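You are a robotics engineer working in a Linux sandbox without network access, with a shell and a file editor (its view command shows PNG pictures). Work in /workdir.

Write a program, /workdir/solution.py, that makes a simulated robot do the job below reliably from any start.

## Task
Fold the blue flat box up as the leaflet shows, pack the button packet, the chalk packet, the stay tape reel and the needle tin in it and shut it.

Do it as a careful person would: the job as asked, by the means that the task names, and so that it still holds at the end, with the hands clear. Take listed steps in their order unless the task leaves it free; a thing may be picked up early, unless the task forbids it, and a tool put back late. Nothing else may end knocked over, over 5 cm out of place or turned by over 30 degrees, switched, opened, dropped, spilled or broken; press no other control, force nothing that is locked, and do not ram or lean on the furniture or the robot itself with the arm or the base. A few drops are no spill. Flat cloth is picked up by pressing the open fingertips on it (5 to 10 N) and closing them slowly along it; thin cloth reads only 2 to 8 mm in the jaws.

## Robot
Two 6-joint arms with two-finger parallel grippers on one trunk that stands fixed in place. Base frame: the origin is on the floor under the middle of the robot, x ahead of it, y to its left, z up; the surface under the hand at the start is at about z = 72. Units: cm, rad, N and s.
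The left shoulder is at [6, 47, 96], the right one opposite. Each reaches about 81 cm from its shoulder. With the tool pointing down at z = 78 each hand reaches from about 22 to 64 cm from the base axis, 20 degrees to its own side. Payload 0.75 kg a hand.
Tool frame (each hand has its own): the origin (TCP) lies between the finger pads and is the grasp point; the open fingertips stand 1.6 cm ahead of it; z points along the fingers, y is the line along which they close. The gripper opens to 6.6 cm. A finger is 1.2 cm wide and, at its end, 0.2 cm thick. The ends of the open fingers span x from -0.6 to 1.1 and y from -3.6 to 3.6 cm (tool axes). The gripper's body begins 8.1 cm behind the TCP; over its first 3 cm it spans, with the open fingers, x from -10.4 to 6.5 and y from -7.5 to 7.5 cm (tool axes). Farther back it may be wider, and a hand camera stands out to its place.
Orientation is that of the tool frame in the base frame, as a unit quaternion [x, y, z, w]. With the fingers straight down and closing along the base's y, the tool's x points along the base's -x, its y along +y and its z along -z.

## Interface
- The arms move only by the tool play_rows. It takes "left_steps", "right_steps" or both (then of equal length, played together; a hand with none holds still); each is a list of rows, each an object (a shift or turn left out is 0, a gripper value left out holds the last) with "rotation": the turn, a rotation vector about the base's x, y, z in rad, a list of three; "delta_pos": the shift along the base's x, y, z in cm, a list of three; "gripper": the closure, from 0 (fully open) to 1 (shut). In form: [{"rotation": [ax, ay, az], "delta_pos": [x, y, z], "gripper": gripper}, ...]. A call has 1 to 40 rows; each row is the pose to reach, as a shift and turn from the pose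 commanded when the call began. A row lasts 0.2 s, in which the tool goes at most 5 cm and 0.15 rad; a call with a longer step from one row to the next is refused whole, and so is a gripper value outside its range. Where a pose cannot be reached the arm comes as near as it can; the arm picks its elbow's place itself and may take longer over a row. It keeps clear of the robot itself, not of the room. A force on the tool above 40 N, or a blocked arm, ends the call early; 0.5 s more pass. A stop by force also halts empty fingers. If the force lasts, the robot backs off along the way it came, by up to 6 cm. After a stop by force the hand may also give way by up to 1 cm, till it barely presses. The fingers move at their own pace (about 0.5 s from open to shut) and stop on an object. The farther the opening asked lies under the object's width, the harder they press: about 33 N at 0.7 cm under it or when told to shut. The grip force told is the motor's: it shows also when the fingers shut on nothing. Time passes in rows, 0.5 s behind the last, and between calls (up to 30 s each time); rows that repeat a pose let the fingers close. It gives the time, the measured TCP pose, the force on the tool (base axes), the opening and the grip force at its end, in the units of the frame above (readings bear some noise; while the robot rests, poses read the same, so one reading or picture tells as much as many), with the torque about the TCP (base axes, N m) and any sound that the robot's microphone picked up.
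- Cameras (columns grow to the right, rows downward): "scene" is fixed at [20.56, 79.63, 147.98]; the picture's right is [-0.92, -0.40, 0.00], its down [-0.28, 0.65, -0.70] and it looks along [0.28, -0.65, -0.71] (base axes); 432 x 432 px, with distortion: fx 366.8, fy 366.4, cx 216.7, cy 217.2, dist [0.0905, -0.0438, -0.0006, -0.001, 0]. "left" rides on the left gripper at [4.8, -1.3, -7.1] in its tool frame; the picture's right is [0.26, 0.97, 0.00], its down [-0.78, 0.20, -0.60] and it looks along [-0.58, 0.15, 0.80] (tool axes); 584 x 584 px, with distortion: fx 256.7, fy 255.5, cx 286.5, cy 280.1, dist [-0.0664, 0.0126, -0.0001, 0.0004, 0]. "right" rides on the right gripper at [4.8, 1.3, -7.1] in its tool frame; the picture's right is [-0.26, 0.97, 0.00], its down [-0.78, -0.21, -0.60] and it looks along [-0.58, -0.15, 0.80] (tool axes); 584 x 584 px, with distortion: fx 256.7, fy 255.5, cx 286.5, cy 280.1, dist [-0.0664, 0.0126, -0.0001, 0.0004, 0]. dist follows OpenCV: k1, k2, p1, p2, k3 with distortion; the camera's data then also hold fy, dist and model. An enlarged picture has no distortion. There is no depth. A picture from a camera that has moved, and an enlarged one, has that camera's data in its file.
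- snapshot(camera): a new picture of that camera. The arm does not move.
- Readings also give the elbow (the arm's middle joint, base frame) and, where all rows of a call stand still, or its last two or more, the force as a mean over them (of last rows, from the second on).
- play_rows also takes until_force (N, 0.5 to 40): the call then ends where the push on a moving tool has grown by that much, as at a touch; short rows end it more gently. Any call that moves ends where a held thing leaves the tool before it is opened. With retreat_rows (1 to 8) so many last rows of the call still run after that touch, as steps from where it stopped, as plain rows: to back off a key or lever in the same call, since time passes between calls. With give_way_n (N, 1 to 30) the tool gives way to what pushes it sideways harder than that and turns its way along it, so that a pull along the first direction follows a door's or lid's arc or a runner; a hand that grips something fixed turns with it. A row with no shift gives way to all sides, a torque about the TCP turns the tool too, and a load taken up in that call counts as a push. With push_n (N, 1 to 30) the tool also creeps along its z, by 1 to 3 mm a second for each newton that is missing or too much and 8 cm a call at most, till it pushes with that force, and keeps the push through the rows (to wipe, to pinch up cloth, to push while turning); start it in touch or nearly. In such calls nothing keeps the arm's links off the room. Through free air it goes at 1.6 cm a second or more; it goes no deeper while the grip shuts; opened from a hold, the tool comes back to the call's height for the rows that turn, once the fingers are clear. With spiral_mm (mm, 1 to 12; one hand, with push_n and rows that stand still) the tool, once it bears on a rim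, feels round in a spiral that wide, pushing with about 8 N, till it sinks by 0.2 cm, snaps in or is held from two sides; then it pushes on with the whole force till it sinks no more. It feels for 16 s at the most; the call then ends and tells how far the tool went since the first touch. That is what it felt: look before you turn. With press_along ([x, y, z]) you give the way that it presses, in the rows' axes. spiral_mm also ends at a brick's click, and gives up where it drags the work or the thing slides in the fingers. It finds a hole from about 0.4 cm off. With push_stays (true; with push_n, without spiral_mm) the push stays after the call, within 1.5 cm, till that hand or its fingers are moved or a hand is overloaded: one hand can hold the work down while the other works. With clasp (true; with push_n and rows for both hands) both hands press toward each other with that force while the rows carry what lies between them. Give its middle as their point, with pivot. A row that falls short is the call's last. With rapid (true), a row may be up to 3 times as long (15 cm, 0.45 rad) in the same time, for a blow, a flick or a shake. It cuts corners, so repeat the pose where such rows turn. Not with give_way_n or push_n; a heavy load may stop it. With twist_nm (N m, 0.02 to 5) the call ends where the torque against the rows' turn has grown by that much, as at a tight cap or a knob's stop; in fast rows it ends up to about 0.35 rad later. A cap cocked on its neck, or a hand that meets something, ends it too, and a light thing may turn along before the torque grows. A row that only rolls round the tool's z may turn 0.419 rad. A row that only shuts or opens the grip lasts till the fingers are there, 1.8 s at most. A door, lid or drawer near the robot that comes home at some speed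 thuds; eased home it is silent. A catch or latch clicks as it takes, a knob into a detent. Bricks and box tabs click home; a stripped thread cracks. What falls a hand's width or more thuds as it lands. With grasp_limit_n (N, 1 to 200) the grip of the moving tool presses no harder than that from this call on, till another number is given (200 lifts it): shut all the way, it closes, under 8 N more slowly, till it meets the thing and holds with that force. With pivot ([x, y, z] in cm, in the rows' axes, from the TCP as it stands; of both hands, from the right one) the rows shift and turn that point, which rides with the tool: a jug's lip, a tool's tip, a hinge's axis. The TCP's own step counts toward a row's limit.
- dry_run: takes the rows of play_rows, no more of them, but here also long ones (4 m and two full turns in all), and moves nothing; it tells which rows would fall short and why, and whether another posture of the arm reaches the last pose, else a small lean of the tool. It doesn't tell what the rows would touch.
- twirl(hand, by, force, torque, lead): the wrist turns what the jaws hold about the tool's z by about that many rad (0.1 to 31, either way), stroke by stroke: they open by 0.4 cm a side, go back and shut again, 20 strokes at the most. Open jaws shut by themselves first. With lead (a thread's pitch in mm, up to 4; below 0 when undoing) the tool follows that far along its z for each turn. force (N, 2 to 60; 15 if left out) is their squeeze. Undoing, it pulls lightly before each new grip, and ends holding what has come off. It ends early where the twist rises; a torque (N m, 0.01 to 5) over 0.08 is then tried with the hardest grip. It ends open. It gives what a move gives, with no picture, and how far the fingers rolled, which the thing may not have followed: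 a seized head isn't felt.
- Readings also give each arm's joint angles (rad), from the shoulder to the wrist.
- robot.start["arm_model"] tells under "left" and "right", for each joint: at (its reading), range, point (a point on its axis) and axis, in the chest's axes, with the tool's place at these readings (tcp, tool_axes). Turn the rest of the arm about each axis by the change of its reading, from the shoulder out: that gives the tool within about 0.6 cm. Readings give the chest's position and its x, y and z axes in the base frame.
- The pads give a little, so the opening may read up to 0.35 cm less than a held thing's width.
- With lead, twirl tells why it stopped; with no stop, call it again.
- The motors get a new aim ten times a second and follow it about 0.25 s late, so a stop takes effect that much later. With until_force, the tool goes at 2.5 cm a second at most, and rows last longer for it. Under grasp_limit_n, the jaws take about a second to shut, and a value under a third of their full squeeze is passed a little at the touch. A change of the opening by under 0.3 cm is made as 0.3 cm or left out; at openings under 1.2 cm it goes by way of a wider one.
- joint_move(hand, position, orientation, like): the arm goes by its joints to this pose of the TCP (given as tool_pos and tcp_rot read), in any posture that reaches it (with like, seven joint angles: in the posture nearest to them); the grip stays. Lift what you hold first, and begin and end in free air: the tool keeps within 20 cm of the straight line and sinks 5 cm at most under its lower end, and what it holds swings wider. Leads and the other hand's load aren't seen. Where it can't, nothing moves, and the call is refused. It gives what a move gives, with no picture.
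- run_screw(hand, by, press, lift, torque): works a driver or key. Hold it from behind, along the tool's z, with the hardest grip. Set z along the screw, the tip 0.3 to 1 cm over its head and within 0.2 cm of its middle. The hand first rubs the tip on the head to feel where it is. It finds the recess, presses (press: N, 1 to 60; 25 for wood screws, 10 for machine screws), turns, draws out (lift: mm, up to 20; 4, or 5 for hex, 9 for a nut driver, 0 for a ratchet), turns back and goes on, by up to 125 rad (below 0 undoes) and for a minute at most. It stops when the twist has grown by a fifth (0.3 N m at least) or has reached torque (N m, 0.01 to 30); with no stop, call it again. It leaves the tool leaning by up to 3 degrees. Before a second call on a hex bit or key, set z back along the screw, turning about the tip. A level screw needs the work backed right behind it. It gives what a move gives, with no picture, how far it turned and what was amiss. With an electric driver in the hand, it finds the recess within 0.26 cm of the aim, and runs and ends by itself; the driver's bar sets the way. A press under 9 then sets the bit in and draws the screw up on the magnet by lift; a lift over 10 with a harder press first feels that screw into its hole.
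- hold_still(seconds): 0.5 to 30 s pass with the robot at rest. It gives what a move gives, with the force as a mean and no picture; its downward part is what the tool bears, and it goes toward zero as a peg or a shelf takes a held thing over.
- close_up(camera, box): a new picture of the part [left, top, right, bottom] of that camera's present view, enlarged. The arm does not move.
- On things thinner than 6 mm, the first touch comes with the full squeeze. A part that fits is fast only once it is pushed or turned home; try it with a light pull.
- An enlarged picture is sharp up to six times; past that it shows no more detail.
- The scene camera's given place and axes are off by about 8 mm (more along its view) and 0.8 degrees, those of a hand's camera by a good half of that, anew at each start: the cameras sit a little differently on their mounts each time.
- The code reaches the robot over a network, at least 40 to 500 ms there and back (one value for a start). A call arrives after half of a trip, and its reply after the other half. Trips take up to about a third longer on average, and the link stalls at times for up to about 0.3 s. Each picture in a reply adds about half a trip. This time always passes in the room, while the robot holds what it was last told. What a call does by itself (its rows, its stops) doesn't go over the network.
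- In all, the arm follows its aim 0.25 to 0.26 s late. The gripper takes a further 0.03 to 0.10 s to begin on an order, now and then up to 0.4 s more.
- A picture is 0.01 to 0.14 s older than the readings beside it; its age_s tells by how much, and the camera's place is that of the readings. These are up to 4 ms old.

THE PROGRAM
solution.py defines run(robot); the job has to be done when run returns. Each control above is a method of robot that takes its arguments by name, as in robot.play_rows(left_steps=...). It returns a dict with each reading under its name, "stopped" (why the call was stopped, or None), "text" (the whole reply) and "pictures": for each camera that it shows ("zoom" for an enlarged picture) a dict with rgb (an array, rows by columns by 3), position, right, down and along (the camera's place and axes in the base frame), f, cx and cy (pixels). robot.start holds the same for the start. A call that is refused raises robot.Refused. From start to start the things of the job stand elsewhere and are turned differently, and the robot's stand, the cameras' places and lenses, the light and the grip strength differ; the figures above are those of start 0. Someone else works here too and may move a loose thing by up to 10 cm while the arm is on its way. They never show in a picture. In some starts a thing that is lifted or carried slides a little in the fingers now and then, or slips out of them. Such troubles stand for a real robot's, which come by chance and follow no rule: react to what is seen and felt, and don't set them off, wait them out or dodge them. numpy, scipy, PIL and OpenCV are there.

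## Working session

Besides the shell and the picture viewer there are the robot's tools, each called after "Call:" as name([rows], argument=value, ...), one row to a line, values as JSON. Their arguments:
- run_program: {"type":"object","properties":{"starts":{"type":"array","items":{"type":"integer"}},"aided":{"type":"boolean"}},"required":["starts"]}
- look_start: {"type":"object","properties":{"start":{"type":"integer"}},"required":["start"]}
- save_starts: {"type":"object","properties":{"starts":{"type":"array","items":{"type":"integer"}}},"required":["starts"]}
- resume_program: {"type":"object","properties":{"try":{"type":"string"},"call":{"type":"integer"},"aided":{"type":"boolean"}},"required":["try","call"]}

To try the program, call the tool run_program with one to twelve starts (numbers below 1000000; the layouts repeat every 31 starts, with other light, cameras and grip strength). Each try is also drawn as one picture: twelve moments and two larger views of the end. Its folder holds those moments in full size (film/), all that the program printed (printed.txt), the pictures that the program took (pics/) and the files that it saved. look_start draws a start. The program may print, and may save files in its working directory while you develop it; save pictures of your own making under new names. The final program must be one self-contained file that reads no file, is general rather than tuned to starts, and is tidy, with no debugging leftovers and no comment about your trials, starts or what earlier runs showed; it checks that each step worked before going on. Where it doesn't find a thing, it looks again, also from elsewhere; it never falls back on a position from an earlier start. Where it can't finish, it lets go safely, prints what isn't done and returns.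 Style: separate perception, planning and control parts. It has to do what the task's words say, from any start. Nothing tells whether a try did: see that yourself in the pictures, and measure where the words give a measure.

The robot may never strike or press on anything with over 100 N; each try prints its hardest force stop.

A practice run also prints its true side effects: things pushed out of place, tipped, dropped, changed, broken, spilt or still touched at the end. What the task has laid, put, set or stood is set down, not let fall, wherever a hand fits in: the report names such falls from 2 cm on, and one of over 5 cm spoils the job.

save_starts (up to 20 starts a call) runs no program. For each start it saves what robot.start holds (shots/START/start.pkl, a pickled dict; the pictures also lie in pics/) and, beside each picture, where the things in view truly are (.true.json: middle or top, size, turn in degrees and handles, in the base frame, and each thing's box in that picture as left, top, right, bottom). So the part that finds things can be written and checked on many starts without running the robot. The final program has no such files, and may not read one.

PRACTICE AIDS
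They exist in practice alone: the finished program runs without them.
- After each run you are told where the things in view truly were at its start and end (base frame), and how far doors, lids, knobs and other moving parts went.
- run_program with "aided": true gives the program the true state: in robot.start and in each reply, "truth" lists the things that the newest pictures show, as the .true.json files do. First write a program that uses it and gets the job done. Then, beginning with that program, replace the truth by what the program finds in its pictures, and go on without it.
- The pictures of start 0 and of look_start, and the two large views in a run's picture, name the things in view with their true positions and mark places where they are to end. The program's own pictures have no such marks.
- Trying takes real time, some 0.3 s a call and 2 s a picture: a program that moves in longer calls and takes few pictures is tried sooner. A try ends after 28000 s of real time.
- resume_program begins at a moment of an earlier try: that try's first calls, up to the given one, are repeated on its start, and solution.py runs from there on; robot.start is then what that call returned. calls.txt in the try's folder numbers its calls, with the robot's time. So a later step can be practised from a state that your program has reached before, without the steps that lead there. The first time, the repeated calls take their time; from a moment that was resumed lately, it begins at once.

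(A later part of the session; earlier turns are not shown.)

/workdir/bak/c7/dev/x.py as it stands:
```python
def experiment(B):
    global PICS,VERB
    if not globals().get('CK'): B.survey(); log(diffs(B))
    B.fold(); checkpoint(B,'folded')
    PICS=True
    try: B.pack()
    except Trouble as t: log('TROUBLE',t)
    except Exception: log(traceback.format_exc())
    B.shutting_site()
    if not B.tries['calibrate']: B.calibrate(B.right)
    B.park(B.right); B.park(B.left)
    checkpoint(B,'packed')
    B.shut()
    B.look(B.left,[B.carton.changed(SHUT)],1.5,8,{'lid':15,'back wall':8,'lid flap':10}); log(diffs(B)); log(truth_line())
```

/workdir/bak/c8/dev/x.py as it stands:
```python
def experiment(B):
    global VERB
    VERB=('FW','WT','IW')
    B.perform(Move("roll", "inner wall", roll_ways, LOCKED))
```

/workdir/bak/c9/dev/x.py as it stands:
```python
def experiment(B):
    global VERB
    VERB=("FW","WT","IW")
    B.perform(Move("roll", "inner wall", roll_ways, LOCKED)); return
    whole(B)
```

View /workdir/tmp/s.png

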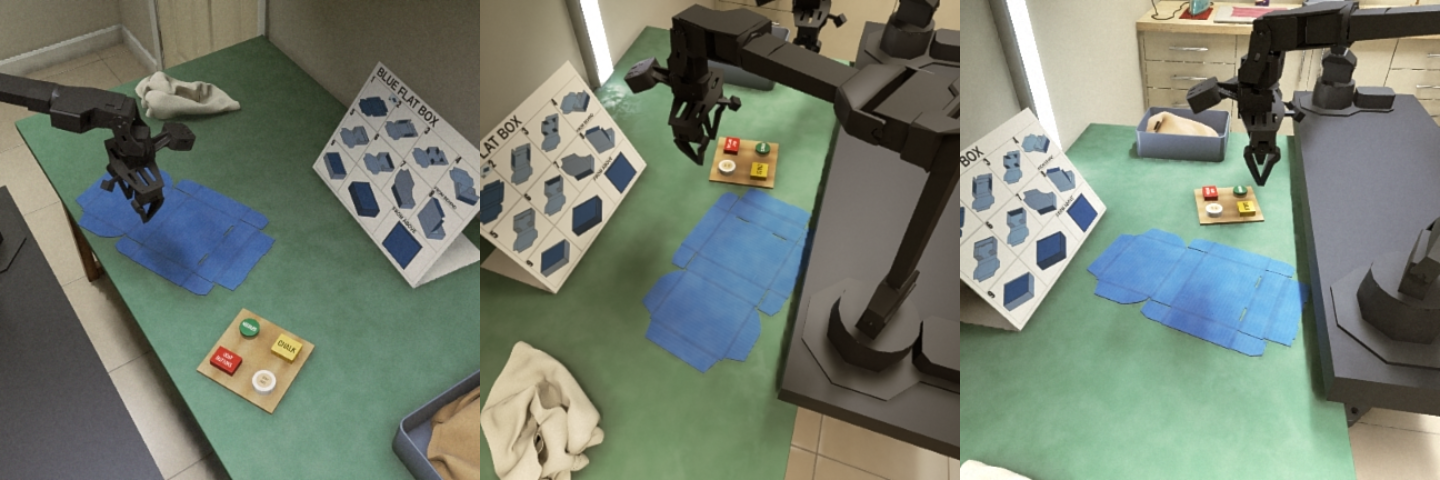

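```bash
cd /workdir; ls; wc -l src/*.py dev/*.py; cat dev/x.py; cat mk.py
```

```text
bak
dev
lg.sh
mk.py
mk.sh
pics
runs
sheet.py
shots
solution.py
src
start0
tmp
   113 src/a_base.py
   140 src/b_carton.py
    93 src/c_robot.py
   172 src/d_vision.py
   137 src/e_tracker.py
   129 src/f_search.py
    51 src/g_table.py
    48 src/g_tt_things.py
   142 src/h_reach.py
   110 src/i_sites.py
   378 src/j_moves.py
   149 src/k_arm.py
   205 src/l_packing.py
   164 src/m_bench.py
   192 src/n_folder.py
   340 src/o_packer.py
   154 dev/common.py
   154 dev/common_old.py
   108 dev/dev.py
    10 dev/e1.py
    17 dev/e2.py
    25 dev/e3.py
    26 dev/e4.py
    25 dev/e5.py
    20 dev/e6.py
    18 dev/kin.py
    96 dev/lab.py
    14 dev/off.py
    29 dev/over.py
    53 dev/pk.py
    44 dev/pry.py
     5 dev/x.py
    25 dev/x1.py
  3386 total
def experiment(B):
    global VERB
    VERB=("LS","RS")
    STOP[0]=lambda B,m,n=B.count: B.count>n
    B.fold()
#!/usr/bin/env python3
"""mk.py experiment.py [run checkpoint] : dev build.  mk.py final : tidy build"""
import sys,glob,zlib,base64,os
src=''.join(open(f).read() for f in sorted(glob.glob('/workdir/src/*.py')))
if sys.argv[1]!='final':
    src+=open('/workdir/dev/dev.py').read()+'\n'+''.join(open(f).read()+'\n' for f in sys.argv[1].split(','))
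    if len(sys.argv)>2:
        r=(sys.argv[2].split('s')+['*'])[:2]; f=glob.glob(f'/workdir/runs/{int(r[0]):03d}_start{r[1]}/ck_{sys.argv[3]}_*.pk?')[0]; n=int(f[:-4].split('_')[-1])
        n=max(int(l.split()[0]) for l in open(os.path.dirname(f)+'/calls.txt') if 'hold_still' in l and int(l.split()[0])<=n)
        src+=f"\nCK={base64.b64encode((zlib.compress(open(f,'rb').read()) if f[-1]=='l' else open(f,'rb').read()))!r}\nCKN={n}\n"; print('resume',f.split('/')[-2],n)
compile(src,'solution.py','exec'); open('/workdir/solution.py','w').write(src)
```

```bash
cd /workdir; cat src/i_sites.py; cat src/h_reach.py; cat tmp/q.py; cat tmp/t.py
```

```text
# ---------------------------------------------------------------- planning: ways to move, and sites for the carton

HAND_BOXES = np.array([[(-3.0, -7.5, -11.0), (3.0, 7.5, -8.1)], [(-10.4, -2.3, -12.0), (0.0, 2.3, -8.1)],
                       [(3.5, -3.0, -9.0), (6.5, 3.0, -6.0)], [(-4.0, -4.0, -22.0), (4.0, 4.0, -11.0)]])


def rim_points(carton, every=3):
    placed = list(carton.placements().values())
    R, p = np.array([pose.R for pose in placed]), np.array([pose.p for pose in placed])
    return np.einsum("nij,nj->ni", R[RIM_PANEL[::every]], RIM_POINT[::every]) + p[RIM_PANEL[::every]]


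def hand_gap(pose, points):
    """How near the hand's body comes to any of the points."""
    local = pose.inverse()(points)[:, None]
    return np.maximum(HAND_BOXES[:, 0] - local, local - HAND_BOXES[:, 1]).max(-1).min()


def ceiling(carton):
    """The height at which the fingers pass over the carton and the small things on the table."""
    return max(TABLE_Z + 9, rim_points(carton)[:, 2].max() + 4.5)


class Way:
    """One way to make a move: the tool's poses, led in from above, and the carton's state at each."""

    def __init__(self, poses, states, lead=5.0, cost=0.0, clears=None, **details):
        self.poses, self.states, self.cost = poses, states, cost
        self.hover = poses[0].shifted(-lead * poses[0].R[:, 2])
        self.top = self.hover.shifted(EZ * max(0.0, (clears or ceiling(states[0])) - self.hover.p[2]))
        self.__dict__.update(details)

    def fits(self):
        """Whether the hand's body keeps off the carton."""
        pairs = list(zip([self.hover] + self.poses, self.states[:1] + self.states))
        return min(hand_gap(pose, rim_points(state)) for pose, state in pairs[::2] + pairs[-1:]) > 0.2

    def outline(self):
        states = self.states[::max(1, len(self.states) // 5)] + self.states[-1:]
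        points = np.vstack([rim_points(state, 5) for state in states])
        return points[np.unique(np.round(points[:, :2] / 2), axis=0, return_index=True)[1]]

    def merit(self, linkage, room, shifts=np.zeros((1, 3)), turns=np.eye(3)[None]):
        """The joints along the way and its ease, for the carton as it lies or moved by each turn and shift."""
        p, R = stacked(densified([self.top, self.top, self.hover, *self.poses], 2.0))
        return path_merit(linkage, room, np.einsum("gij,nj->gni", turns, p) + shifts[:, None], turns[:, None] @ R)


def easiest(ways, linkage, room, start):
    """Index, first posture and ease of the best of the ways, for an arm in the start posture."""
    rated = [(index, *way.merit(linkage, room)) for index, way in enumerate(ways) if way.fits()]
    if not rated:
        return None, None, -1.0
    index, q, ease = max(rated, key=lambda r: (
        min(r[2][0], 0.6) - ways[r[0]].cost * (r[2][0] > 0.1) - 0.02 * np.abs(r[1][0, 0] - start).sum()))
    return index, q[0, 0], float(ease[0])


def slide(carton, shift, yaw, shares):
    """Turns and shifts (shares along the last axis) that slide the carton by so much, spinning about its middle."""
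    middle = rim_points(carton).mean(0)
    turns = spin(2, np.radians(np.multiply.outer(yaw, shares)))
    return turns, middle + np.asarray(shift)[..., None, :] * shares[:, None] - turns @ middle


class Sites:
    """Places on the table that the carton could be slid to, and how well each suits some moves."""

    def __init__(self, carton, room, yaws=np.arange(-240, 241, 8)):
        self.carton, self.room = carton, room
        grid = np.array([(x, y, 0, yaw) for x in range(26, 57, 2) for y in range(0, 52, 2) for yaw in yaws], float)
        self.travels, self.yaws = (grid[:, :3] - rim_points(carton).mean(0)) * [1, 1, 0], grid[:, 3]
        self.turns, self.shifts = (a[:, 0] for a in slide(carton, self.travels, self.yaws, np.ones(1)))
        self.keep(self.moved(carton.pose.p[None])[:, 0, 0] > room.edge + 4)
        self.keep(room.berth(self.moved(rim_points(carton, 5))) > 1.0)

    def moved(self, points):
        return np.einsum("gij,nj->gni", self.turns, points) + self.shifts[:, None]

    def keep(self, chosen):
        self.travels, self.yaws, self.turns, self.shifts = (
            a[chosen] for a in (self.travels, self.yaws, self.turns, self.shifts))

    def ease(self, ways, linkage, wanted):
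        """At each of the wanted sites, the ease of the best of the ways."""
        best = np.where(wanted, 0.0, 1.0)
        for way in filter(Way.fits, ways):
            roomy = np.minimum(self.room.berth(self.moved(way.outline())) / 4,
                               (self.moved(stacked(way.poses)[0])[..., 0].min(1) - self.room.edge - 3) / 4)
            open_ = np.flatnonzero((roomy > best) & (best < 0.6))
            if len(open_):
                ease = way.merit(linkage, self.room, self.shifts[open_], self.turns[open_])[1] - way.cost
                best[open_] = np.maximum(best[open_], np.minimum(ease, roomy[open_]))
        return best * wanted

    def access(self, tools, linkage):
        """For each site, the ease of sliding the carton there with the hand in the best of these poses."""
        turns, shifts = slide(self.carton, self.travels, self.yaws, np.linspace(0, 1, 16))
        points = rim_points(self.carton, 7)
        berths = self.room.berth(np.einsum("gsij,nj->gsni", turns, points) + shifts[:, :, None])
        eases = [path_merit(linkage, self.room, turns @ tool.p + shifts, turns @ tool.R)[1] for tool in tools]
        return np.where(berths.min(1) >= np.minimum(0.5, berths[:, 0] - 0.3), np.max(eases, 0), -1.0)

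    def distances(self, travel=(0, 0, 0), yaw=0.0):
        return np.linalg.norm(self.travels - travel, axis=1) + 0.25 * np.abs(self.yaws - yaw)

    def pose(self, index):
        return Pose(self.shifts[index], self.turns[index]) @ self.carton.pose


# ---------------------------------------------------------------- planning: what an arm can do, and where

PLATFORM_FRONT, PLATFORM_HEIGHT = 17.5, 12.0
TIGHTEST_ELBOW = 2.87
HAND_POINTS = np.array([[x, y, z] for x in (-3, 3) for y in (-7.5, 7.5) for z in (-8.1, -11)]
                       + [[-10.4, y, z] for y in (-2.3, 2.3) for z in (-8.1, -12)] + [[6.5, 0, -7]]
                       + [[x, y, -20] for x in (-4, 4) for y in (-4, 4)])


def stacked(poses):
    return np.array([pose.p for pose in poses]), np.array([pose.R for pose in poses])


def tool_at(tip, z, y):
    """The tool pose with the middle between the fingertips at this point."""
    R = axes_from(z, y)
    return Pose(tip - R @ [TIP_X, 0, TIP_Z], R)


def map_values(grid, points):
    cells = np.int32((points[..., :2] - GRID_ORIGIN) / CELL + 0.5)
    return grid[np.clip(cells[..., 1], 0, len(grid) - 1), np.clip(cells[..., 0], 0, grid.shape[1] - 1)]


class Room:
    """What the hands and the carton have to keep clear of."""

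    UNKNOWN_HEIGHT = 10.0

    def __init__(self):
        self.edge, self.far = PLATFORM_FRONT, 62.0
        self.free = np.zeros(GRID_X.shape, np.uint8)
        self.space = np.zeros(GRID_X.shape, np.float32)
        self.heights = np.zeros(GRID_X.shape, np.float32)

    def learn(self, bare, carton):
        """Take in the bare table: its near edge, the leaflet's foot, and where things may stand."""
        under = cv2.dilate(covered_cells(carton.corners().values()), disc(3))
        labels = cv2.connectedComponents(bare | under | self.free)[1]
        self.free = np.uint8(labels == np.median(labels[under > 0]))
        rows = (bare & self.free)[np.abs(GRID_Y[:, 0] - 20) < 35] > 0
        self.edge = float(np.percentile(GRID_X[0, rows[rows.any(1)].argmax(1)], 20))
        self.free[GRID_X < self.edge + 2] = 1
        blocked = (self.free == 0) & (GRID_X > 55) & (np.abs(GRID_Y - 25) < 15)
        self.far = float(GRID_X[blocked].min(initial=75.0))
        self.space = cv2.distanceTransform(self.free, cv2.DIST_L2, 5) * CELL
        self.heights = np.float32(self.space < 1.0) * self.UNKNOWN_HEIGHT

    def lower(self, outline, height):
        """Note that nothing within this outline stands higher."""
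        cells = covered_cells([outline]) > 0
        self.heights[cells] = np.minimum(self.heights[cells], height)

    def clearance(self, p, R):
        """For tool poses, the least room left round the hand's body, in cm."""
        points = p[..., None, :] + np.einsum("...ij,nj->...ni", R, HAND_POINTS)
        x, y, z = np.moveaxis(points - TABLE_Z * EZ, -1, 0)
        gaps = [z + 1.5 - map_values(self.heights, points), np.maximum(x - PLATFORM_FRONT, z - PLATFORM_HEIGHT),
                np.maximum(self.far - x + 0.25 * z, -15 - y)]
        return np.min(gaps, (0, -1))

    def berth(self, points):
        """For sets of the carton's points, the least room left round them, in cm."""
        return np.minimum(map_values(self.space, points), points[..., 0] - PLATFORM_FRONT).min(-1)


def path_merit(linkage, room, p, R):
    """For paths (second last axis of p): the joints along the better wrist posture, and an ease from 1 down.

    Below 0 the path is out of reach, runs into a joint's limit or the room, or spins the wrist too fast.
    """
    first = linkage.solve(p[..., 0, :], R[..., 0, :, :])[0]
    clear = room.clearance(p, R).min(-1) / 3.0
    options = []
    for start in (first, linkage.flipped(first)):
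        q, spare = linkage.track(p, R, start)
        jerk = np.abs(np.diff(q, axis=-2, prepend=q[..., :1, :])).max((-1, -2))
        terms = [clear, (spare.min(-1) - 1.0) / 7.0, (linkage.slack(q).min(-1) - 0.08) / 0.4, (0.75 - jerk) / 0.5,
                 (TIGHTEST_ELBOW - q[..., 2].max(-1)) / 0.25]
        options.append((q, np.minimum(np.min(terms, 0), 1.0) - 0.03 * np.abs(q[..., 3]).mean(-1)))
    (q0, ease0), (q1, ease1) = options
    return np.where((ease0 >= ease1)[..., None, None], q0, q1), np.maximum(ease0, ease1)


def view_poses(mount, target, distance, slopes):
    """Tool poses from which the hand camera has the target just above the fingertips."""
    sight_in_tool = unit(mount.R @ [0, -0.22, 1])
    poses = []
    for slope in slopes:
        for bearing in np.arange(0, 360, 45 if slope < 80 else 120):
            sight = -np.array([cosd(slope) * cosd(bearing), cosd(slope) * sind(bearing), sind(slope)])
            for roll in np.arange(0, 360, 45):
                R = axes_from(sight, [cosd(roll), sind(roll), 0]) @ axes_from(sight_in_tool, EY).T
                if R[2, 2] < -0.55:
                    poses.append(Pose(target - distance * sight - R @ mount.p, R))
    return poses


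def reachable_views(linkage, room, poses, floor):
    """Those of the poses that are easy to reach and keep the fingers above this height, with their joints."""
    p, R = stacked(poses)
    q, ease = path_merit(linkage, room, p[:, None], R[:, None])
    good = np.flatnonzero((ease > 0.3) & (p[:, 2] > floor) & (np.abs(q[:, 0, 3]) < 1.9))
    return [poses[i] for i in good], q[good, 0]


def calibration_postures(linkage, room, mount, target, start, count):
    """Postures that show the target and differ from each other as much as may be, in a handy order."""
    _, options = reachable_views(linkage, room, view_poses(mount, target, 28, (50, 70)), TABLE_Z + 12)
    options = options[np.abs(options[:, 5]) < 2.4]
    chosen, weights = [start], np.array([2, 2, 2, 1, 2, 0.7])
    for _ in range(min(count, len(options))):
        gaps = np.min([np.linalg.norm((options - q) * weights, axis=1) for q in chosen], 0)
        chosen.append(options[gaps.argmax()])
    return sorted(chosen[1:], key=lambda q: q[3] + 0.3 * q[5])


def telling_view(tracker, room, hand, template, start, folds, taken):
    """The posture from which the hand camera tells most about these folds and the carton's place."""
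    carton, mount = tracker.carton, tracker.mount(hand)
    corners = carton.corners()
    target = np.mean([corners[name].mean(0) for name in ["floor", *folds]], 0)
    poses, options = reachable_views(tracker.linkages[hand], room, view_poses(mount, target, 27, (52, 68)),
                                     ceiling(carton))
    if not poses:
        return None
    nearby = np.argsort(np.abs(options - start).sum(1))[:32]
    placed, merits = carton.placements(), []
    for index in nearby:
        camera = poses[index] @ mount
        chosen, points, _, _ = visible_rim(carton, camera.p)
        pixels = template.project(points, camera)
        seen = template.in_view(pixels, 10) & (sample(template.fingers, pixels[None], 1.0)[0] < 0.1)
        merit = np.log(seen.sum() + 5.0) - 0.12 * np.abs(options[index] - start).sum()
        for name in folds:
            swing = np.cross(placed[name].R @ PANELS[name].axis, points - placed[name](PANELS[name].hinge))
            motion = np.linalg.norm(template.project(points + 0.02 * swing, camera) - pixels, axis=1)
            merit += 0.5 * np.log((motion ** 2)[seen & RIM_MOVED_BY[chosen, FOLDS.index(name)]].sum() + 1) / len(folds)
        merits.append(merit - sum(3 * np.exp(-np.linalg.norm(camera.p - eye) / 12) for eye in taken))
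    return options[nearby[np.argmax(merits)]]
exec(open('/workdir/tmp/t.py').read())
ang={**LOCKED,'left back ear':90,'right back ear':90,'back wall':40,'lid flap':65,'left lid wing':84,'right lid wing':84}
for s in map(int,sys.argv[1:]):
    B=layout(s); B.tracker.carton=B.carton.changed(ang); L=B.tracker.linkages; T=B.T; bd=T.get('trimmings board')
    S=Sites(B.carton,B.room,np.arange(-180,180,8)); e=shutting_ease(S,L); P=np.array([[*S.pose(i).p[:2],S.pose(i).yaw] for i in range(len(e))]); o=np.argsort(-e)[:3]
    print(s,'edge %.0f far %.0f'%(B.room.edge,B.room.far),'board',bd and (bd['centre'][:2],bd['yaw']),'n',(e>.1).sum(),[(*P[i].round(),e[i].round(2)) for i in o if e[i]>0].__repr__().replace('np.float64','').replace('(','').replace(')',''))
import zlib,pickle,glob,sys,types,json,time
exec(''.join(open(f).read() for f in sorted(glob.glob('/workdir/src/*.py'))))
np.set_printoptions(precision=2,suppress=True,linewidth=190)
def bench(run,name):
    r=(str(run).split('s')+['*'])[:2]
    f=glob.glob(f'/workdir/runs/{int(r[0]):03d}_start{r[1]}/ck_{name}_*.pk?')[0]; d=open(f,'rb').read(); d=pickle.loads(d if f[-1]=='l' else zlib.decompress(d)); B=Job(types.SimpleNamespace(start=d['start']))
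    B.body.readings.update(d['readings']); t=B.tracker; t.errors=d['errors']; t.cov=d['cov']; t.carton=Carton(Pose(*d['carton'][0]),d['carton'][1]); B.room.__dict__.update(d['room']); B.extra=d['extra']; m=d.get('more')
    if m: B.tries=Counter(m['tries']); B.body.clicks=m['clicks']; B.board=Pose(*m['board']) if m['board'] else None
    for i,(a,b) in zip(B.items,(m or {}).get('items',[])): i.pose=a and Pose(*a); i.place=b and Pose(*b)
    return B
def shot(s):
    st=pickle.load(open(f'/workdir/shots/{s}/start.pkl','rb')); B=Job(types.SimpleNamespace(start=st)); T={}
    for f in glob.glob(f'/workdir/shots/{s}/pics/*.true.json'):
        d=json.load(open(f)); d=d if isinstance(d,list) else d.get('things',d)
        for t in d: T[t['name']]=t
    b=T['blue flat box']; B.tracker.carton=Carton.on_table(*b['centre'][:2],b['yaw']); B.T=T
    B.room.learn(bare_table(B.tracker,[B.first['scene']]),B.carton); return B
def survey_pics(run):
    r=(str(run).split('s')+['*'])[:2]
    return [Picture(c,d,j) for c,j,d in pickle.load(open(glob.glob(f'/workdir/runs/{int(r[0]):03d}_start{r[1]}/pics.pkl')[0],'rb'))]
def truth(s):
    T={}
    for f in glob.glob(f'/workdir/shots/{s}/pics/*.true.json'):
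        d=json.load(open(f)); d=d if isinstance(d,list) else d.get('things',d)
        for t in d: T[t['name']]=t
    return T
def topview(a): return np.ascontiguousarray(a[::-1,::-1].swapaxes(0,1)[::1,:])
def layout(s):
    B=shot(s); T=B.T; bd=T.get('trimmings board') or dict(centre=np.mean([T[n]['centre'] for n in('button packet','chalk packet')],0),yaw=T['chalk packet']['yaw']); P=Pose(bd['centre'],turn_deg(EZ,bd['yaw'])); e=B.room.edge
    bare=bare_table(B.tracker,[B.first['scene']])|np.uint8((GRID_X>e)&(GRID_X<max(64,e+43))&(GRID_Y<50)&(GRID_Y>bd['centre'][1]-14))
    bare[covered_cells([P(rectangle(17,17))])>0]=0; B.room=Room(); B.room.learn(bare,B.carton); B.room.lower(P(rectangle(24,24)),3); return B
```

```bash
cd /workdir; cat src/j_moves.py
```

```text
# ---------------------------------------------------------------- planning: the folding moves

FLIPS = (1, -1)
LOWEST_PINCH, RAISED = 43.0, 33.0
SPRUNG = {"front wall": 52.0, "wall top": 58.0, "inner wall": 35.0, "left side": 85.0, "right side": 85.0}


def rest_after(peak, held=False):
    """The angle to which a crease springs back; it keeps more of a fold that is held for a while."""
    return max(0.0, (0.66 if held else 0.57) * (peak - 13))


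def between(a, b, share):
    return Carton(a.pose.toward(b.pose, share),
                  {name: a.angles[name] + share * (b.angles[name] - a.angles[name]) for name in FOLDS})


def morph(*cartons, step=6.0):
    """States that lead through the given ones, at most so many degrees apart."""
    states = [cartons[0]]
    for a, b in zip(cartons, cartons[1:]):
        change = max([abs(a.angles[name] - b.angles[name]) for name in FOLDS] + [6 * pose_gap(a.pose, b.pose)])
        states += [between(a, b, share) for share in np.linspace(0, 1, int(change / step) + 2)[1:]]
    return states


class Hold:
    """A pinch on a panel: the point of its rim, the way in from there, how deep, and any extra thickness."""

    def __init__(self, panel, rim, inward, depth, thickness=0.0):
        self.panel, self.depth, self.thickness = panel, depth, thickness
        self.rim, self.inward = np.array([*rim, thickness / 2]), unit([*inward, 0.0])

    def pose(self, carton, flip):
        return carton.placements()[self.panel] @ tool_at(self.rim + self.depth * self.inward, self.inward, flip * EZ)

    def point(self, carton):
        return carton.placements()[self.panel](self.rim)


def end_hold(name, depth):
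    panel = PANELS[name]
    return Hold(name, (panel.hinge + panel.length * panel.out)[:2], -panel.out[:2], depth)


def ear_hold(name):
    panel = PANELS[name]
    side = np.sign(panel.hinge[0])
    return Hold(name, (side * 13.7, panel.hinge[1] + 3.4 * panel.out[1]), (-side, 0), 2.0)


def wall_hold(depth):
    return Hold("front wall", (0, -12.1), (0, 1), depth, thickness=0.7)


class Leg:
    """A stretch of a pinched move: its states, the force to bear down with, and a press and a pause at its end."""

    def __init__(self, states, bear=None, lift=None, stage=5, press=None, pause=0.0):
        self.states, self.bear, self.lift, self.stage, self.press, self.pause = states, bear, lift, stage, press, pause


def pinch_way(carton, hold, flip, legs, beyond=(), **details):
    """Pinch the panel and lead it along the legs; one that lies lower than they begin is scooped up first."""
    states = [state for leg in legs for state in leg.states]
    first, lying = (hold.pose(state, flip) for state in (states[0], carton))
    tip, across = np.array([TIP_X, 0, TIP_Z]), first.R[:, 1]
    scoop = (hold.point(carton) - lying(tip)) @ across
    entry = first.shifted(lying(tip) - first(tip) + across * scoop / 2)
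    poses = [entry] + [hold.pose(state, flip) for state in states] + [pose for pose, _ in beyond]
    return Way(poses, [carton] + states + [state for _, state in beyond], hold.depth + 3, hold=hold, flip=flip,
               legs=legs, opening=max(2.0, 1.6 + abs(scoop)) + hold.thickness, **details)


def pry_pose(crease, inset, lean, opening, flip, lift=0.0):
    """One fingertip stands on the parent panel by the crease, the other by the rim of the panel to be raised."""
    across, up = np.array([cosd(lean), 0, sind(lean)]), np.array([-sind(lean), 0, cosd(lean)])
    return crease @ tool_at(np.array([-inset, 0, CARD / 2 + lift]) + across * opening / 2, -up, flip * across)


def pry_course(length, inset, angle, leans):
    """The panel's angle and the fingers' opening at each lean, if its rim does not slip on the finger."""
    angles = np.arange(angle, 140.0, 0.5)
    span = np.array([inset + length * cosd(angles), length * sind(angles) - CARD / 2])
    seat = span[:, 0] @ [-sind(leans[0]), cosd(leans[0])]
    openings = np.sqrt(np.maximum((span ** 2).sum(0) - seat ** 2, 0.01))
    needed = np.maximum.accumulate(np.degrees(np.arctan2(span[1], span[0]) - np.arctan2(seat, openings)))
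    return np.interp(leans, needed, angles), np.interp(leans, needed, openings)


def pry_ways(carton, name):
    """Clamp the panel's rim against a finger that holds its parent down, and lean the hand over that finger."""
    crease, angle, length = carton.crease(name), carton.angles[name], PANELS[name].length
    inset = min(1.4, 5.6 - length) if angle < 8 else min(2.0, 5.9 - length * cosd(angle))
    ways = []
    for last, cost in ((45, 0.0), (34, 0.3)):
        leans = np.linspace(-np.degrees(CARD / (inset + length)) if angle < 8 else -0.7, last, 7)
        angles, openings = pry_course(length, inset, angle, leans)
        ways += [Way([pry_pose(crease, inset, *key, flip) for key in zip(leans, openings)],
                     [carton.changed({name: reached}) for reached in angles], cost=cost, name=name, crease=crease,
                     inset=inset, flip=flip, leans=leans, openings=openings) for flip in FLIPS]
    return ways


def entries(name, angle):
    """Angles at which a pinch may take a panel that lies at this one, each with its deepest hold and its cost."""
    length = PANELS[name].length
    options = [(max(angle, LOWEST_PINCH), 0.0)] + [(angle + slant, slant ** 2 / 4000) for slant in (22, 38)
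                                                   if angle + slant < 92]
    depths = [(length * sind(angle) - 0.75) / (sind(entry) * cosd(entry - angle)) for entry, _ in options]
    return [(end_hold(name, min(length - 1.4, depth)), *option) for depth, option in zip(depths, options)]


def bend_ways(carton, name, peak, pause=0.0):
    """Pinch a panel at its far rim and fold it to the peak, the table taking the load."""
    top = carton.changed({name: peak})
    rest = carton.changed({name: max(carton.angles[name], rest_after(peak, pause > 0), LOWEST_PINCH)})
    return [pinch_way(carton, hold, flip, [Leg(morph(carton.changed({name: entry}), top), bear=6, pause=pause),
                                           Leg(morph(top, rest), bear=5, stage=20)], cost=cost)
            for hold, entry, cost in entries(name, carton.angles[name]) for flip in FLIPS]


def ear_ways(carton, name, peak=156.0):
    """Twist an ear in; its side is leant out meanwhile, so that the carton digs in rather than turns along."""
    side, angle = PANELS[name].parent, carton.angles[name]
    leant = carton.changed({side: 66.0, name: angle + 15})
    top = leant.changed({name: peak})
    legs = [Leg(morph(carton, leant, top), bear=6, pause=15.0),
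            Leg(morph(top, carton.changed({name: rest_after(peak - 10, True)})), bear=4, stage=20)]
    return [pinch_way(carton, ear_hold(name), flip, legs) for flip in FLIPS]


def pitched(carton, wall, angle):
    """The tray tipped over a wall's crease, with that wall flat on the table."""
    crease = carton.crease(wall)
    return carton.changed({wall: angle}, Pose.about(crease.p, crease.R[:, 1] * np.radians(angle)) @ carton.pose)


def propped(carton, pitch, slope):
    """The tray tipped forward and raised, standing on the far end of its sloping front flaps."""
    crease = carton.crease("front wall")
    length = sum(PANELS[name].length for name in lineage("inner wall"))
    hinge = crease([length * (1 - cosd(slope)), 0, length * sind(slope)])
    tipped = Pose(hinge - crease.p) @ Pose.about(crease.p, crease.R[:, 1] * np.radians(pitch))
    return carton.changed({"front wall": pitch - slope}, tipped @ carton.pose)


def front_wall_ways(carton, peak=88.0):
    """Hold a side, stand the tray on the end of its front flaps and press it down, which folds the front wall up."""
    angle = carton.angles["front wall"]
    rise = [propped(carton, *key) for key in np.linspace((0, -angle), (45 + angle, 45), 9)]
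    keys = np.vstack([np.linspace((45 + angle, 45), (peak - 6, 32), 8), np.linspace((peak - 6, 32), (peak, 0), 7)[1:]])
    rest = rest_after(peak + 4, True)
    back = [pitched(carton, "front wall", pitch) for pitch in np.linspace(peak, rest, 5)]
    legs = [Leg(rise, stage=8), Leg([propped(carton, *key) for key in keys], stage=3, press=18, pause=10.0),
            Leg(back + [state.changed({"front wall": rest}) for state in (
                pitched(carton, "front wall", pitch) for pitch in np.linspace(rest, 0, 8)[1:])], lift=0.3, stage=20)]
    ways = []
    for name, side in (("left side", -1), ("right side", 1)):
        for slant in (35, 45):
            inward, depth = np.array([-side * cosd(slant), -sind(slant)]), 2.0 / cosd(slant)
            hold = Hold(name, np.array([side * 11.85, -5.9]) - depth * inward, inward, depth)
            ways += [pinch_way(carton, hold, flip, legs) for flip in FLIPS]
    return ways


def wall_top_fold_ways(carton):
    """Pinch the inner wall and the wall top as one, and fold them over against the sloping front wall."""
    wall = max(carton.angles["front wall"], 45.0)
    top = carton.changed({"front wall": 62.0, "wall top": 90.0, "inner wall": 0.0})
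    rest = top.changed({"front wall": wall, "wall top": rest_after(85, True)})
    legs = [Leg(morph(carton, top), bear=9, lift=0.0, stage=4, pause=8.0), Leg(morph(top, rest), stage=20)]
    return [pinch_way(carton, end_hold("inner wall", 5.0), flip, legs) for flip in FLIPS]


def back_wall_ways(carton, peak=88.0):
    """Hold the double wall and tip the tray up over the back wall, which stays on the table."""
    rest = rest_after(peak)
    rise = [pitched(carton, "back wall", pitch).changed({"back wall": max(pitch, carton.angles["back wall"])})
            for pitch in np.linspace(0, peak, 17)]
    back = [pitched(carton, "back wall", pitch).changed({"back wall": max(pitch, rest)})
            for pitch in np.linspace(peak, 0, 14)]
    legs = [Leg(rise[:4], stage=3), Leg(rise[3:], bear=12, stage=2, pause=15.0), Leg(back, lift=0.3, stage=20)]
    return [pinch_way(carton, wall_hold(3.2), flip, legs) for flip in FLIPS]


def fork_pose(crease, flip, finger, point, elevation, opening):
    """The outer (1) or inner (-1) fingertip is at the point (outward, up) of a section across the crease."""
    across = np.array([sind(elevation), 0, cosd(elevation)])
    middle = np.array([point[0], 0, point[1]]) - finger * across * opening / 2
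    return crease @ tool_at(middle, [cosd(elevation), 0, -sind(elevation)], -flip * across)


def rolled_front(carton, total):
    """The upright front wall with its inner wall turned so far from lying flat."""
    top = np.interp(total, [90, 160, 200, 240, 270], [0, 55, 72, 85, 90])
    return carton.changed({"front wall": 90.0, "wall top": top, "inner wall": total - 90 - top})


def on_inner_wall(total, out):
    """The point (outward, up) on the rolled inner wall's upper face, so far from its crease."""
    carton = rolled_front(Carton(Pose()), total)
    point = carton.placements()["inner wall"](PANELS["inner wall"].hinge + [0, -out, -CARD / 2])
    return carton.crease("front wall").inverse()(point)[[0, 2]]


# The pinch is eased into a push: finger at work, turn of the inner wall, place on it, tool's elevation, opening.
ROLL_KEYS = [(1, 163, 2.55, 17, 0.3), (1, 179, 2.5, 22, 1.6), (1, 184, 2.4, 45, 2.7), (1, 187, 2.4, 70, 3.0),
             (1, 191, 2.4, 94, 3.0), (1, 191, 2.4, 88, 0.0), (-1, 191, 2.5, 62, 0.0), (-1, 192, 2.6, 64, 2.8),
             (-1, 195, 2.8, 74, 6.2), (-1, 203, 3.0, 92, 6.2), (-1, 216, 3.0, 96, 4.8), (-1, 231, 3.3, 92, 3.3),
             (-1, 245, 4.15, 90, 2.7)]


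def roll_ways(carton):
    """Pinch the inner wall, lead it over the ears, then push it down with one finger while the other backs the wall."""
    crease, over = carton.crease("front wall"), rolled_front(carton, ROLL_KEYS[0][1])
    legs = [Leg(morph(carton, over), lift=0.0, stage=5, press=11)]
    ways = []
    for flip in FLIPS:
        keys = [(finger, on_inner_wall(total, out), elevation, opening)
                for finger, total, out, elevation, opening in ROLL_KEYS]
        beyond = [(fork_pose(crease, flip, *key), rolled_front(carton, row[1])) for key, row in zip(keys, ROLL_KEYS)]
        ways.append(pinch_way(carton, end_hold("inner wall", 1.9), flip, legs, beyond, keys=keys, crease=crease))
    return ways


def squeeze_ways(carton):
    """Straddle the double wall low down."""
    crease = carton.crease("front wall")
    return [Way([fork_pose(crease, flip, 1, (CARD / 2, 0.8), 90, 1.0)], [carton], 6.5, flip=flip, crease=crease)
            for flip in FLIPS]


def wall_top_ways(carton):
    """Stand both fingertips on the top of the double wall."""
    crease = carton.crease("front wall")
    return [Way([crease @ tool_at(np.array([-0.7, 0, 5.5]), -EZ, flip * EY)], [carton], 4.0) for flip in FLIPS]


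def slid(carton, goal, about_yaw):
    """The carton's poses on the way to the goal, turning by about so much."""
    middle = rim_points(carton).mean(0)
    travel = (goal @ carton.pose.inverse())(middle) - middle
    yaw = about_yaw + wrap_deg(goal.yaw - carton.pose.yaw - about_yaw)
    shares = np.linspace(0, 1, int(max(abs(yaw) / 6, np.linalg.norm(travel) / 1.5)) + 2)
    return [Pose(shift, R) @ carton.pose for R, shift in zip(*slide(carton, travel, yaw, shares))]


def carry_ways(carton, goal, yaw):
    """Slide the carton to the goal, holding it by the double wall or a raised side."""
    grips = [entry for name in SIDES if carton.angles[name] > RAISED for entry in entries(name, carton.angles[name])]
    if is_rolled(carton):
        grips = [(wall_hold(2.5), carton.angles["front wall"], -0.2)] + grips
    poses, ways = slid(carton, goal, yaw), []
    for hold, entry, cost in grips:
        low, upright = {hold.panel: entry}, {hold.panel: entry if entry > 72 else 85.0}
        legs = [Leg(morph(carton.changed(low), carton.changed(upright)), stage=20),
                Leg([carton.changed(upright, pose) for pose in poses], lift=0.3, stage=40),
                Leg(morph(carton.changed(upright, goal), carton.changed(low, goal)), lift=0.15, stage=20)]
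        ways += [pinch_way(carton, hold, flip, legs, cost=cost, carrying=hold.pose(legs[1].states[0], flip))
                 for flip in FLIPS]
    return ways


def drag_ways(carton, goal, yaw):
    """Slide the blank to the goal, without turning it, by pressing on its floor."""
    poses = slid(carton, goal, yaw)
    tools = [tool_at(EZ * CARD / 2, -EZ, across) for across in (EX, -EX, EY, -EY)]
    return [Way([pose @ tool for pose in poses], [carton.changed(pose=pose) for pose in poses],
                carrying=carton.pose @ tool) for tool in tools]


# ---------------------------------------------------------------- planning: the leaflet's steps

class Move:
    """One handling of the carton: the skill that does it, how to plan it, and the folds that it should leave."""

    def __init__(self, skill, name, plan, outcome, goal=None):
        self.skill, self.name, self.plan, self.outcome, self.goal = skill, name, plan, outcome, goal
        self.key = (skill, name)


def flap_moves(carton, tries, name, wanted, peak):
    """What a flap needs next; each try that falls short makes a little less do."""
    angle = carton.angles[name]
    if angle < RAISED:
        return [Move("pry", name, lambda c: pry_ways(c, name), {name: 20 if angle < 8 else 42})]
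    if angle < wanted - 3 * tries["pinch", name]:
        return [Move("pinch", name, lambda c: bend_ways(c, name, peak, 30.0), {name: rest_after(peak, True)})]
    return []


def due_moves(carton, tries, locked):
    """The moves, in any order, that the first unfinished step of the folding calls for."""
    angles = carton.angles
    if not is_rolled(carton):
        sides = [move for name in SIDES for move in flap_moves(carton, tries, name, 82, 141)]
        ears = [Move("pinch", name, lambda c, name=name: ear_ways(c, name), {name: 88}) for name in EARS
                if angles[name] < (86 if "back" in name else 78) - 3 * tries["pinch", name]]
        slope = sum(angles[name] for name in lineage("inner wall"))
        if slope < 30 and sides + ears:
            return sides or ears
        if slope < 36:
            return [Move("pinch", "front wall", front_wall_ways, {"front wall": 46})]
        if slope < angles["front wall"] + 22:
            return [Move("pinch", "wall top", wall_top_fold_ways, {"wall top": 45})]
        return [Move("roll", "inner wall", roll_ways, LOCKED)]
    if not locked and tries["press", "wall top"] > tries["squeeze", "inner wall"]:
        return [Move("squeeze", "inner wall", squeeze_ways, LOCKED)]
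    if not locked:
        return [Move("press", "wall top", wall_top_ways, LOCKED)]
    flaps = [move for name in WINGS for move in flap_moves(carton, tries, name, 84, 141)]
    flaps += flap_moves(carton, tries, "lid flap", 55, 110)
    if flaps and angles["back wall"] < 20:
        return flaps
    if angles["back wall"] < 28:
        return [Move("pinch", "back wall", back_wall_ways, {"back wall": 40})]
    return []


def foreseen(carton, tries, locked, first, count):
    """The first move and those likely to follow it, each with the carton as it will find it."""
    sequence, tries, move = [], tries.copy(), first
    while move and len(sequence) < count:
        sequence.append((move, carton))
        carton, locked = carton.changed(move.outcome), locked or move.skill == "press"
        tries[move.key] += 1
        due = due_moves(carton, tries, locked)
        move = min(due, key=lambda other: other.name != move.name, default=None)
    return sequence


def site_scores(sites, linkage, sequences):
    """Scores each site by how many moves of some sequence, from the first on, it suits."""
    scores = np.zeros(len(sites.yaws))
    for sequence in sequences:
        ease, score = np.ones(len(scores)), np.zeros(len(scores))
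        for index, (move, carton) in enumerate(sequence):
            ease = np.minimum(ease, sites.ease(move.plan(carton), linkage, ease > 0.1))
            score += np.clip(ease / 0.5, 0, 1) * (1.0 if index else 3.0)
        scores = np.maximum(scores, score)
    return scores


def relocation(carton, room, linkage, start, rate):
    """The move that takes the carton to the site that is rated best, or on the way there; None if there is none."""
    for skill, plan, sites in (("pinch", carry_ways, Sites(carton, room)), ("drag", drag_ways, Sites(carton, room, [0]))):
        tools = [way.carrying for way in plan(carton, carton.pose, 0) if easiest([way], linkage, room, start)[2] > 0]
        scores = rate(sites) if tools and len(sites.yaws) else np.zeros(1)
        if scores.max() < 0.5:
            continue
        best = np.argmax(scores - 0.005 * sites.distances())
        nearness = -0.01 * sites.distances(sites.travels[best], sites.yaws[best])
        merits = np.where(scores > 0.5, scores - 0.005 * sites.distances(), nearness)
        access = sites.access(tools, linkage)
        merits = np.where(access > 0.1, merits + np.minimum(access, 0.4), -np.inf)
        for index in np.argsort(-merits)[:8]:
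            goal, yaw = sites.pose(index), sites.yaws[index]
            if access[index] > 0.1 and easiest(plan(carton, goal, yaw), linkage, room, start)[2] > 0.05:
                return Move(skill, "floor", lambda c: plan(c, goal, yaw), {}, goal)
    return None


def next_move(carton, tries, locked, room, linkage, start):
    """The due move that is easiest where the carton lies, else a relocation; None when all folding is done."""
    due = due_moves(carton, tries, locked)
    if not due:
        return None
    eases = [easiest(move.plan(carton), linkage, room, start)[2] for move in due]
    move = next((move for move, ease in zip(due, eases) if ease > 0.2), None)
    if move is None:
        sequences = [foreseen(carton, tries, locked, first, 7) for first in due[:2]]
        move = relocation(carton, room, linkage, start, lambda sites: site_scores(sites, linkage, sequences))
    if move is None and max(eases) < 0:
        raise Trouble(f"there is no room to work on the {due[0].name}")
    return move or due[np.argmax(eases)]
```

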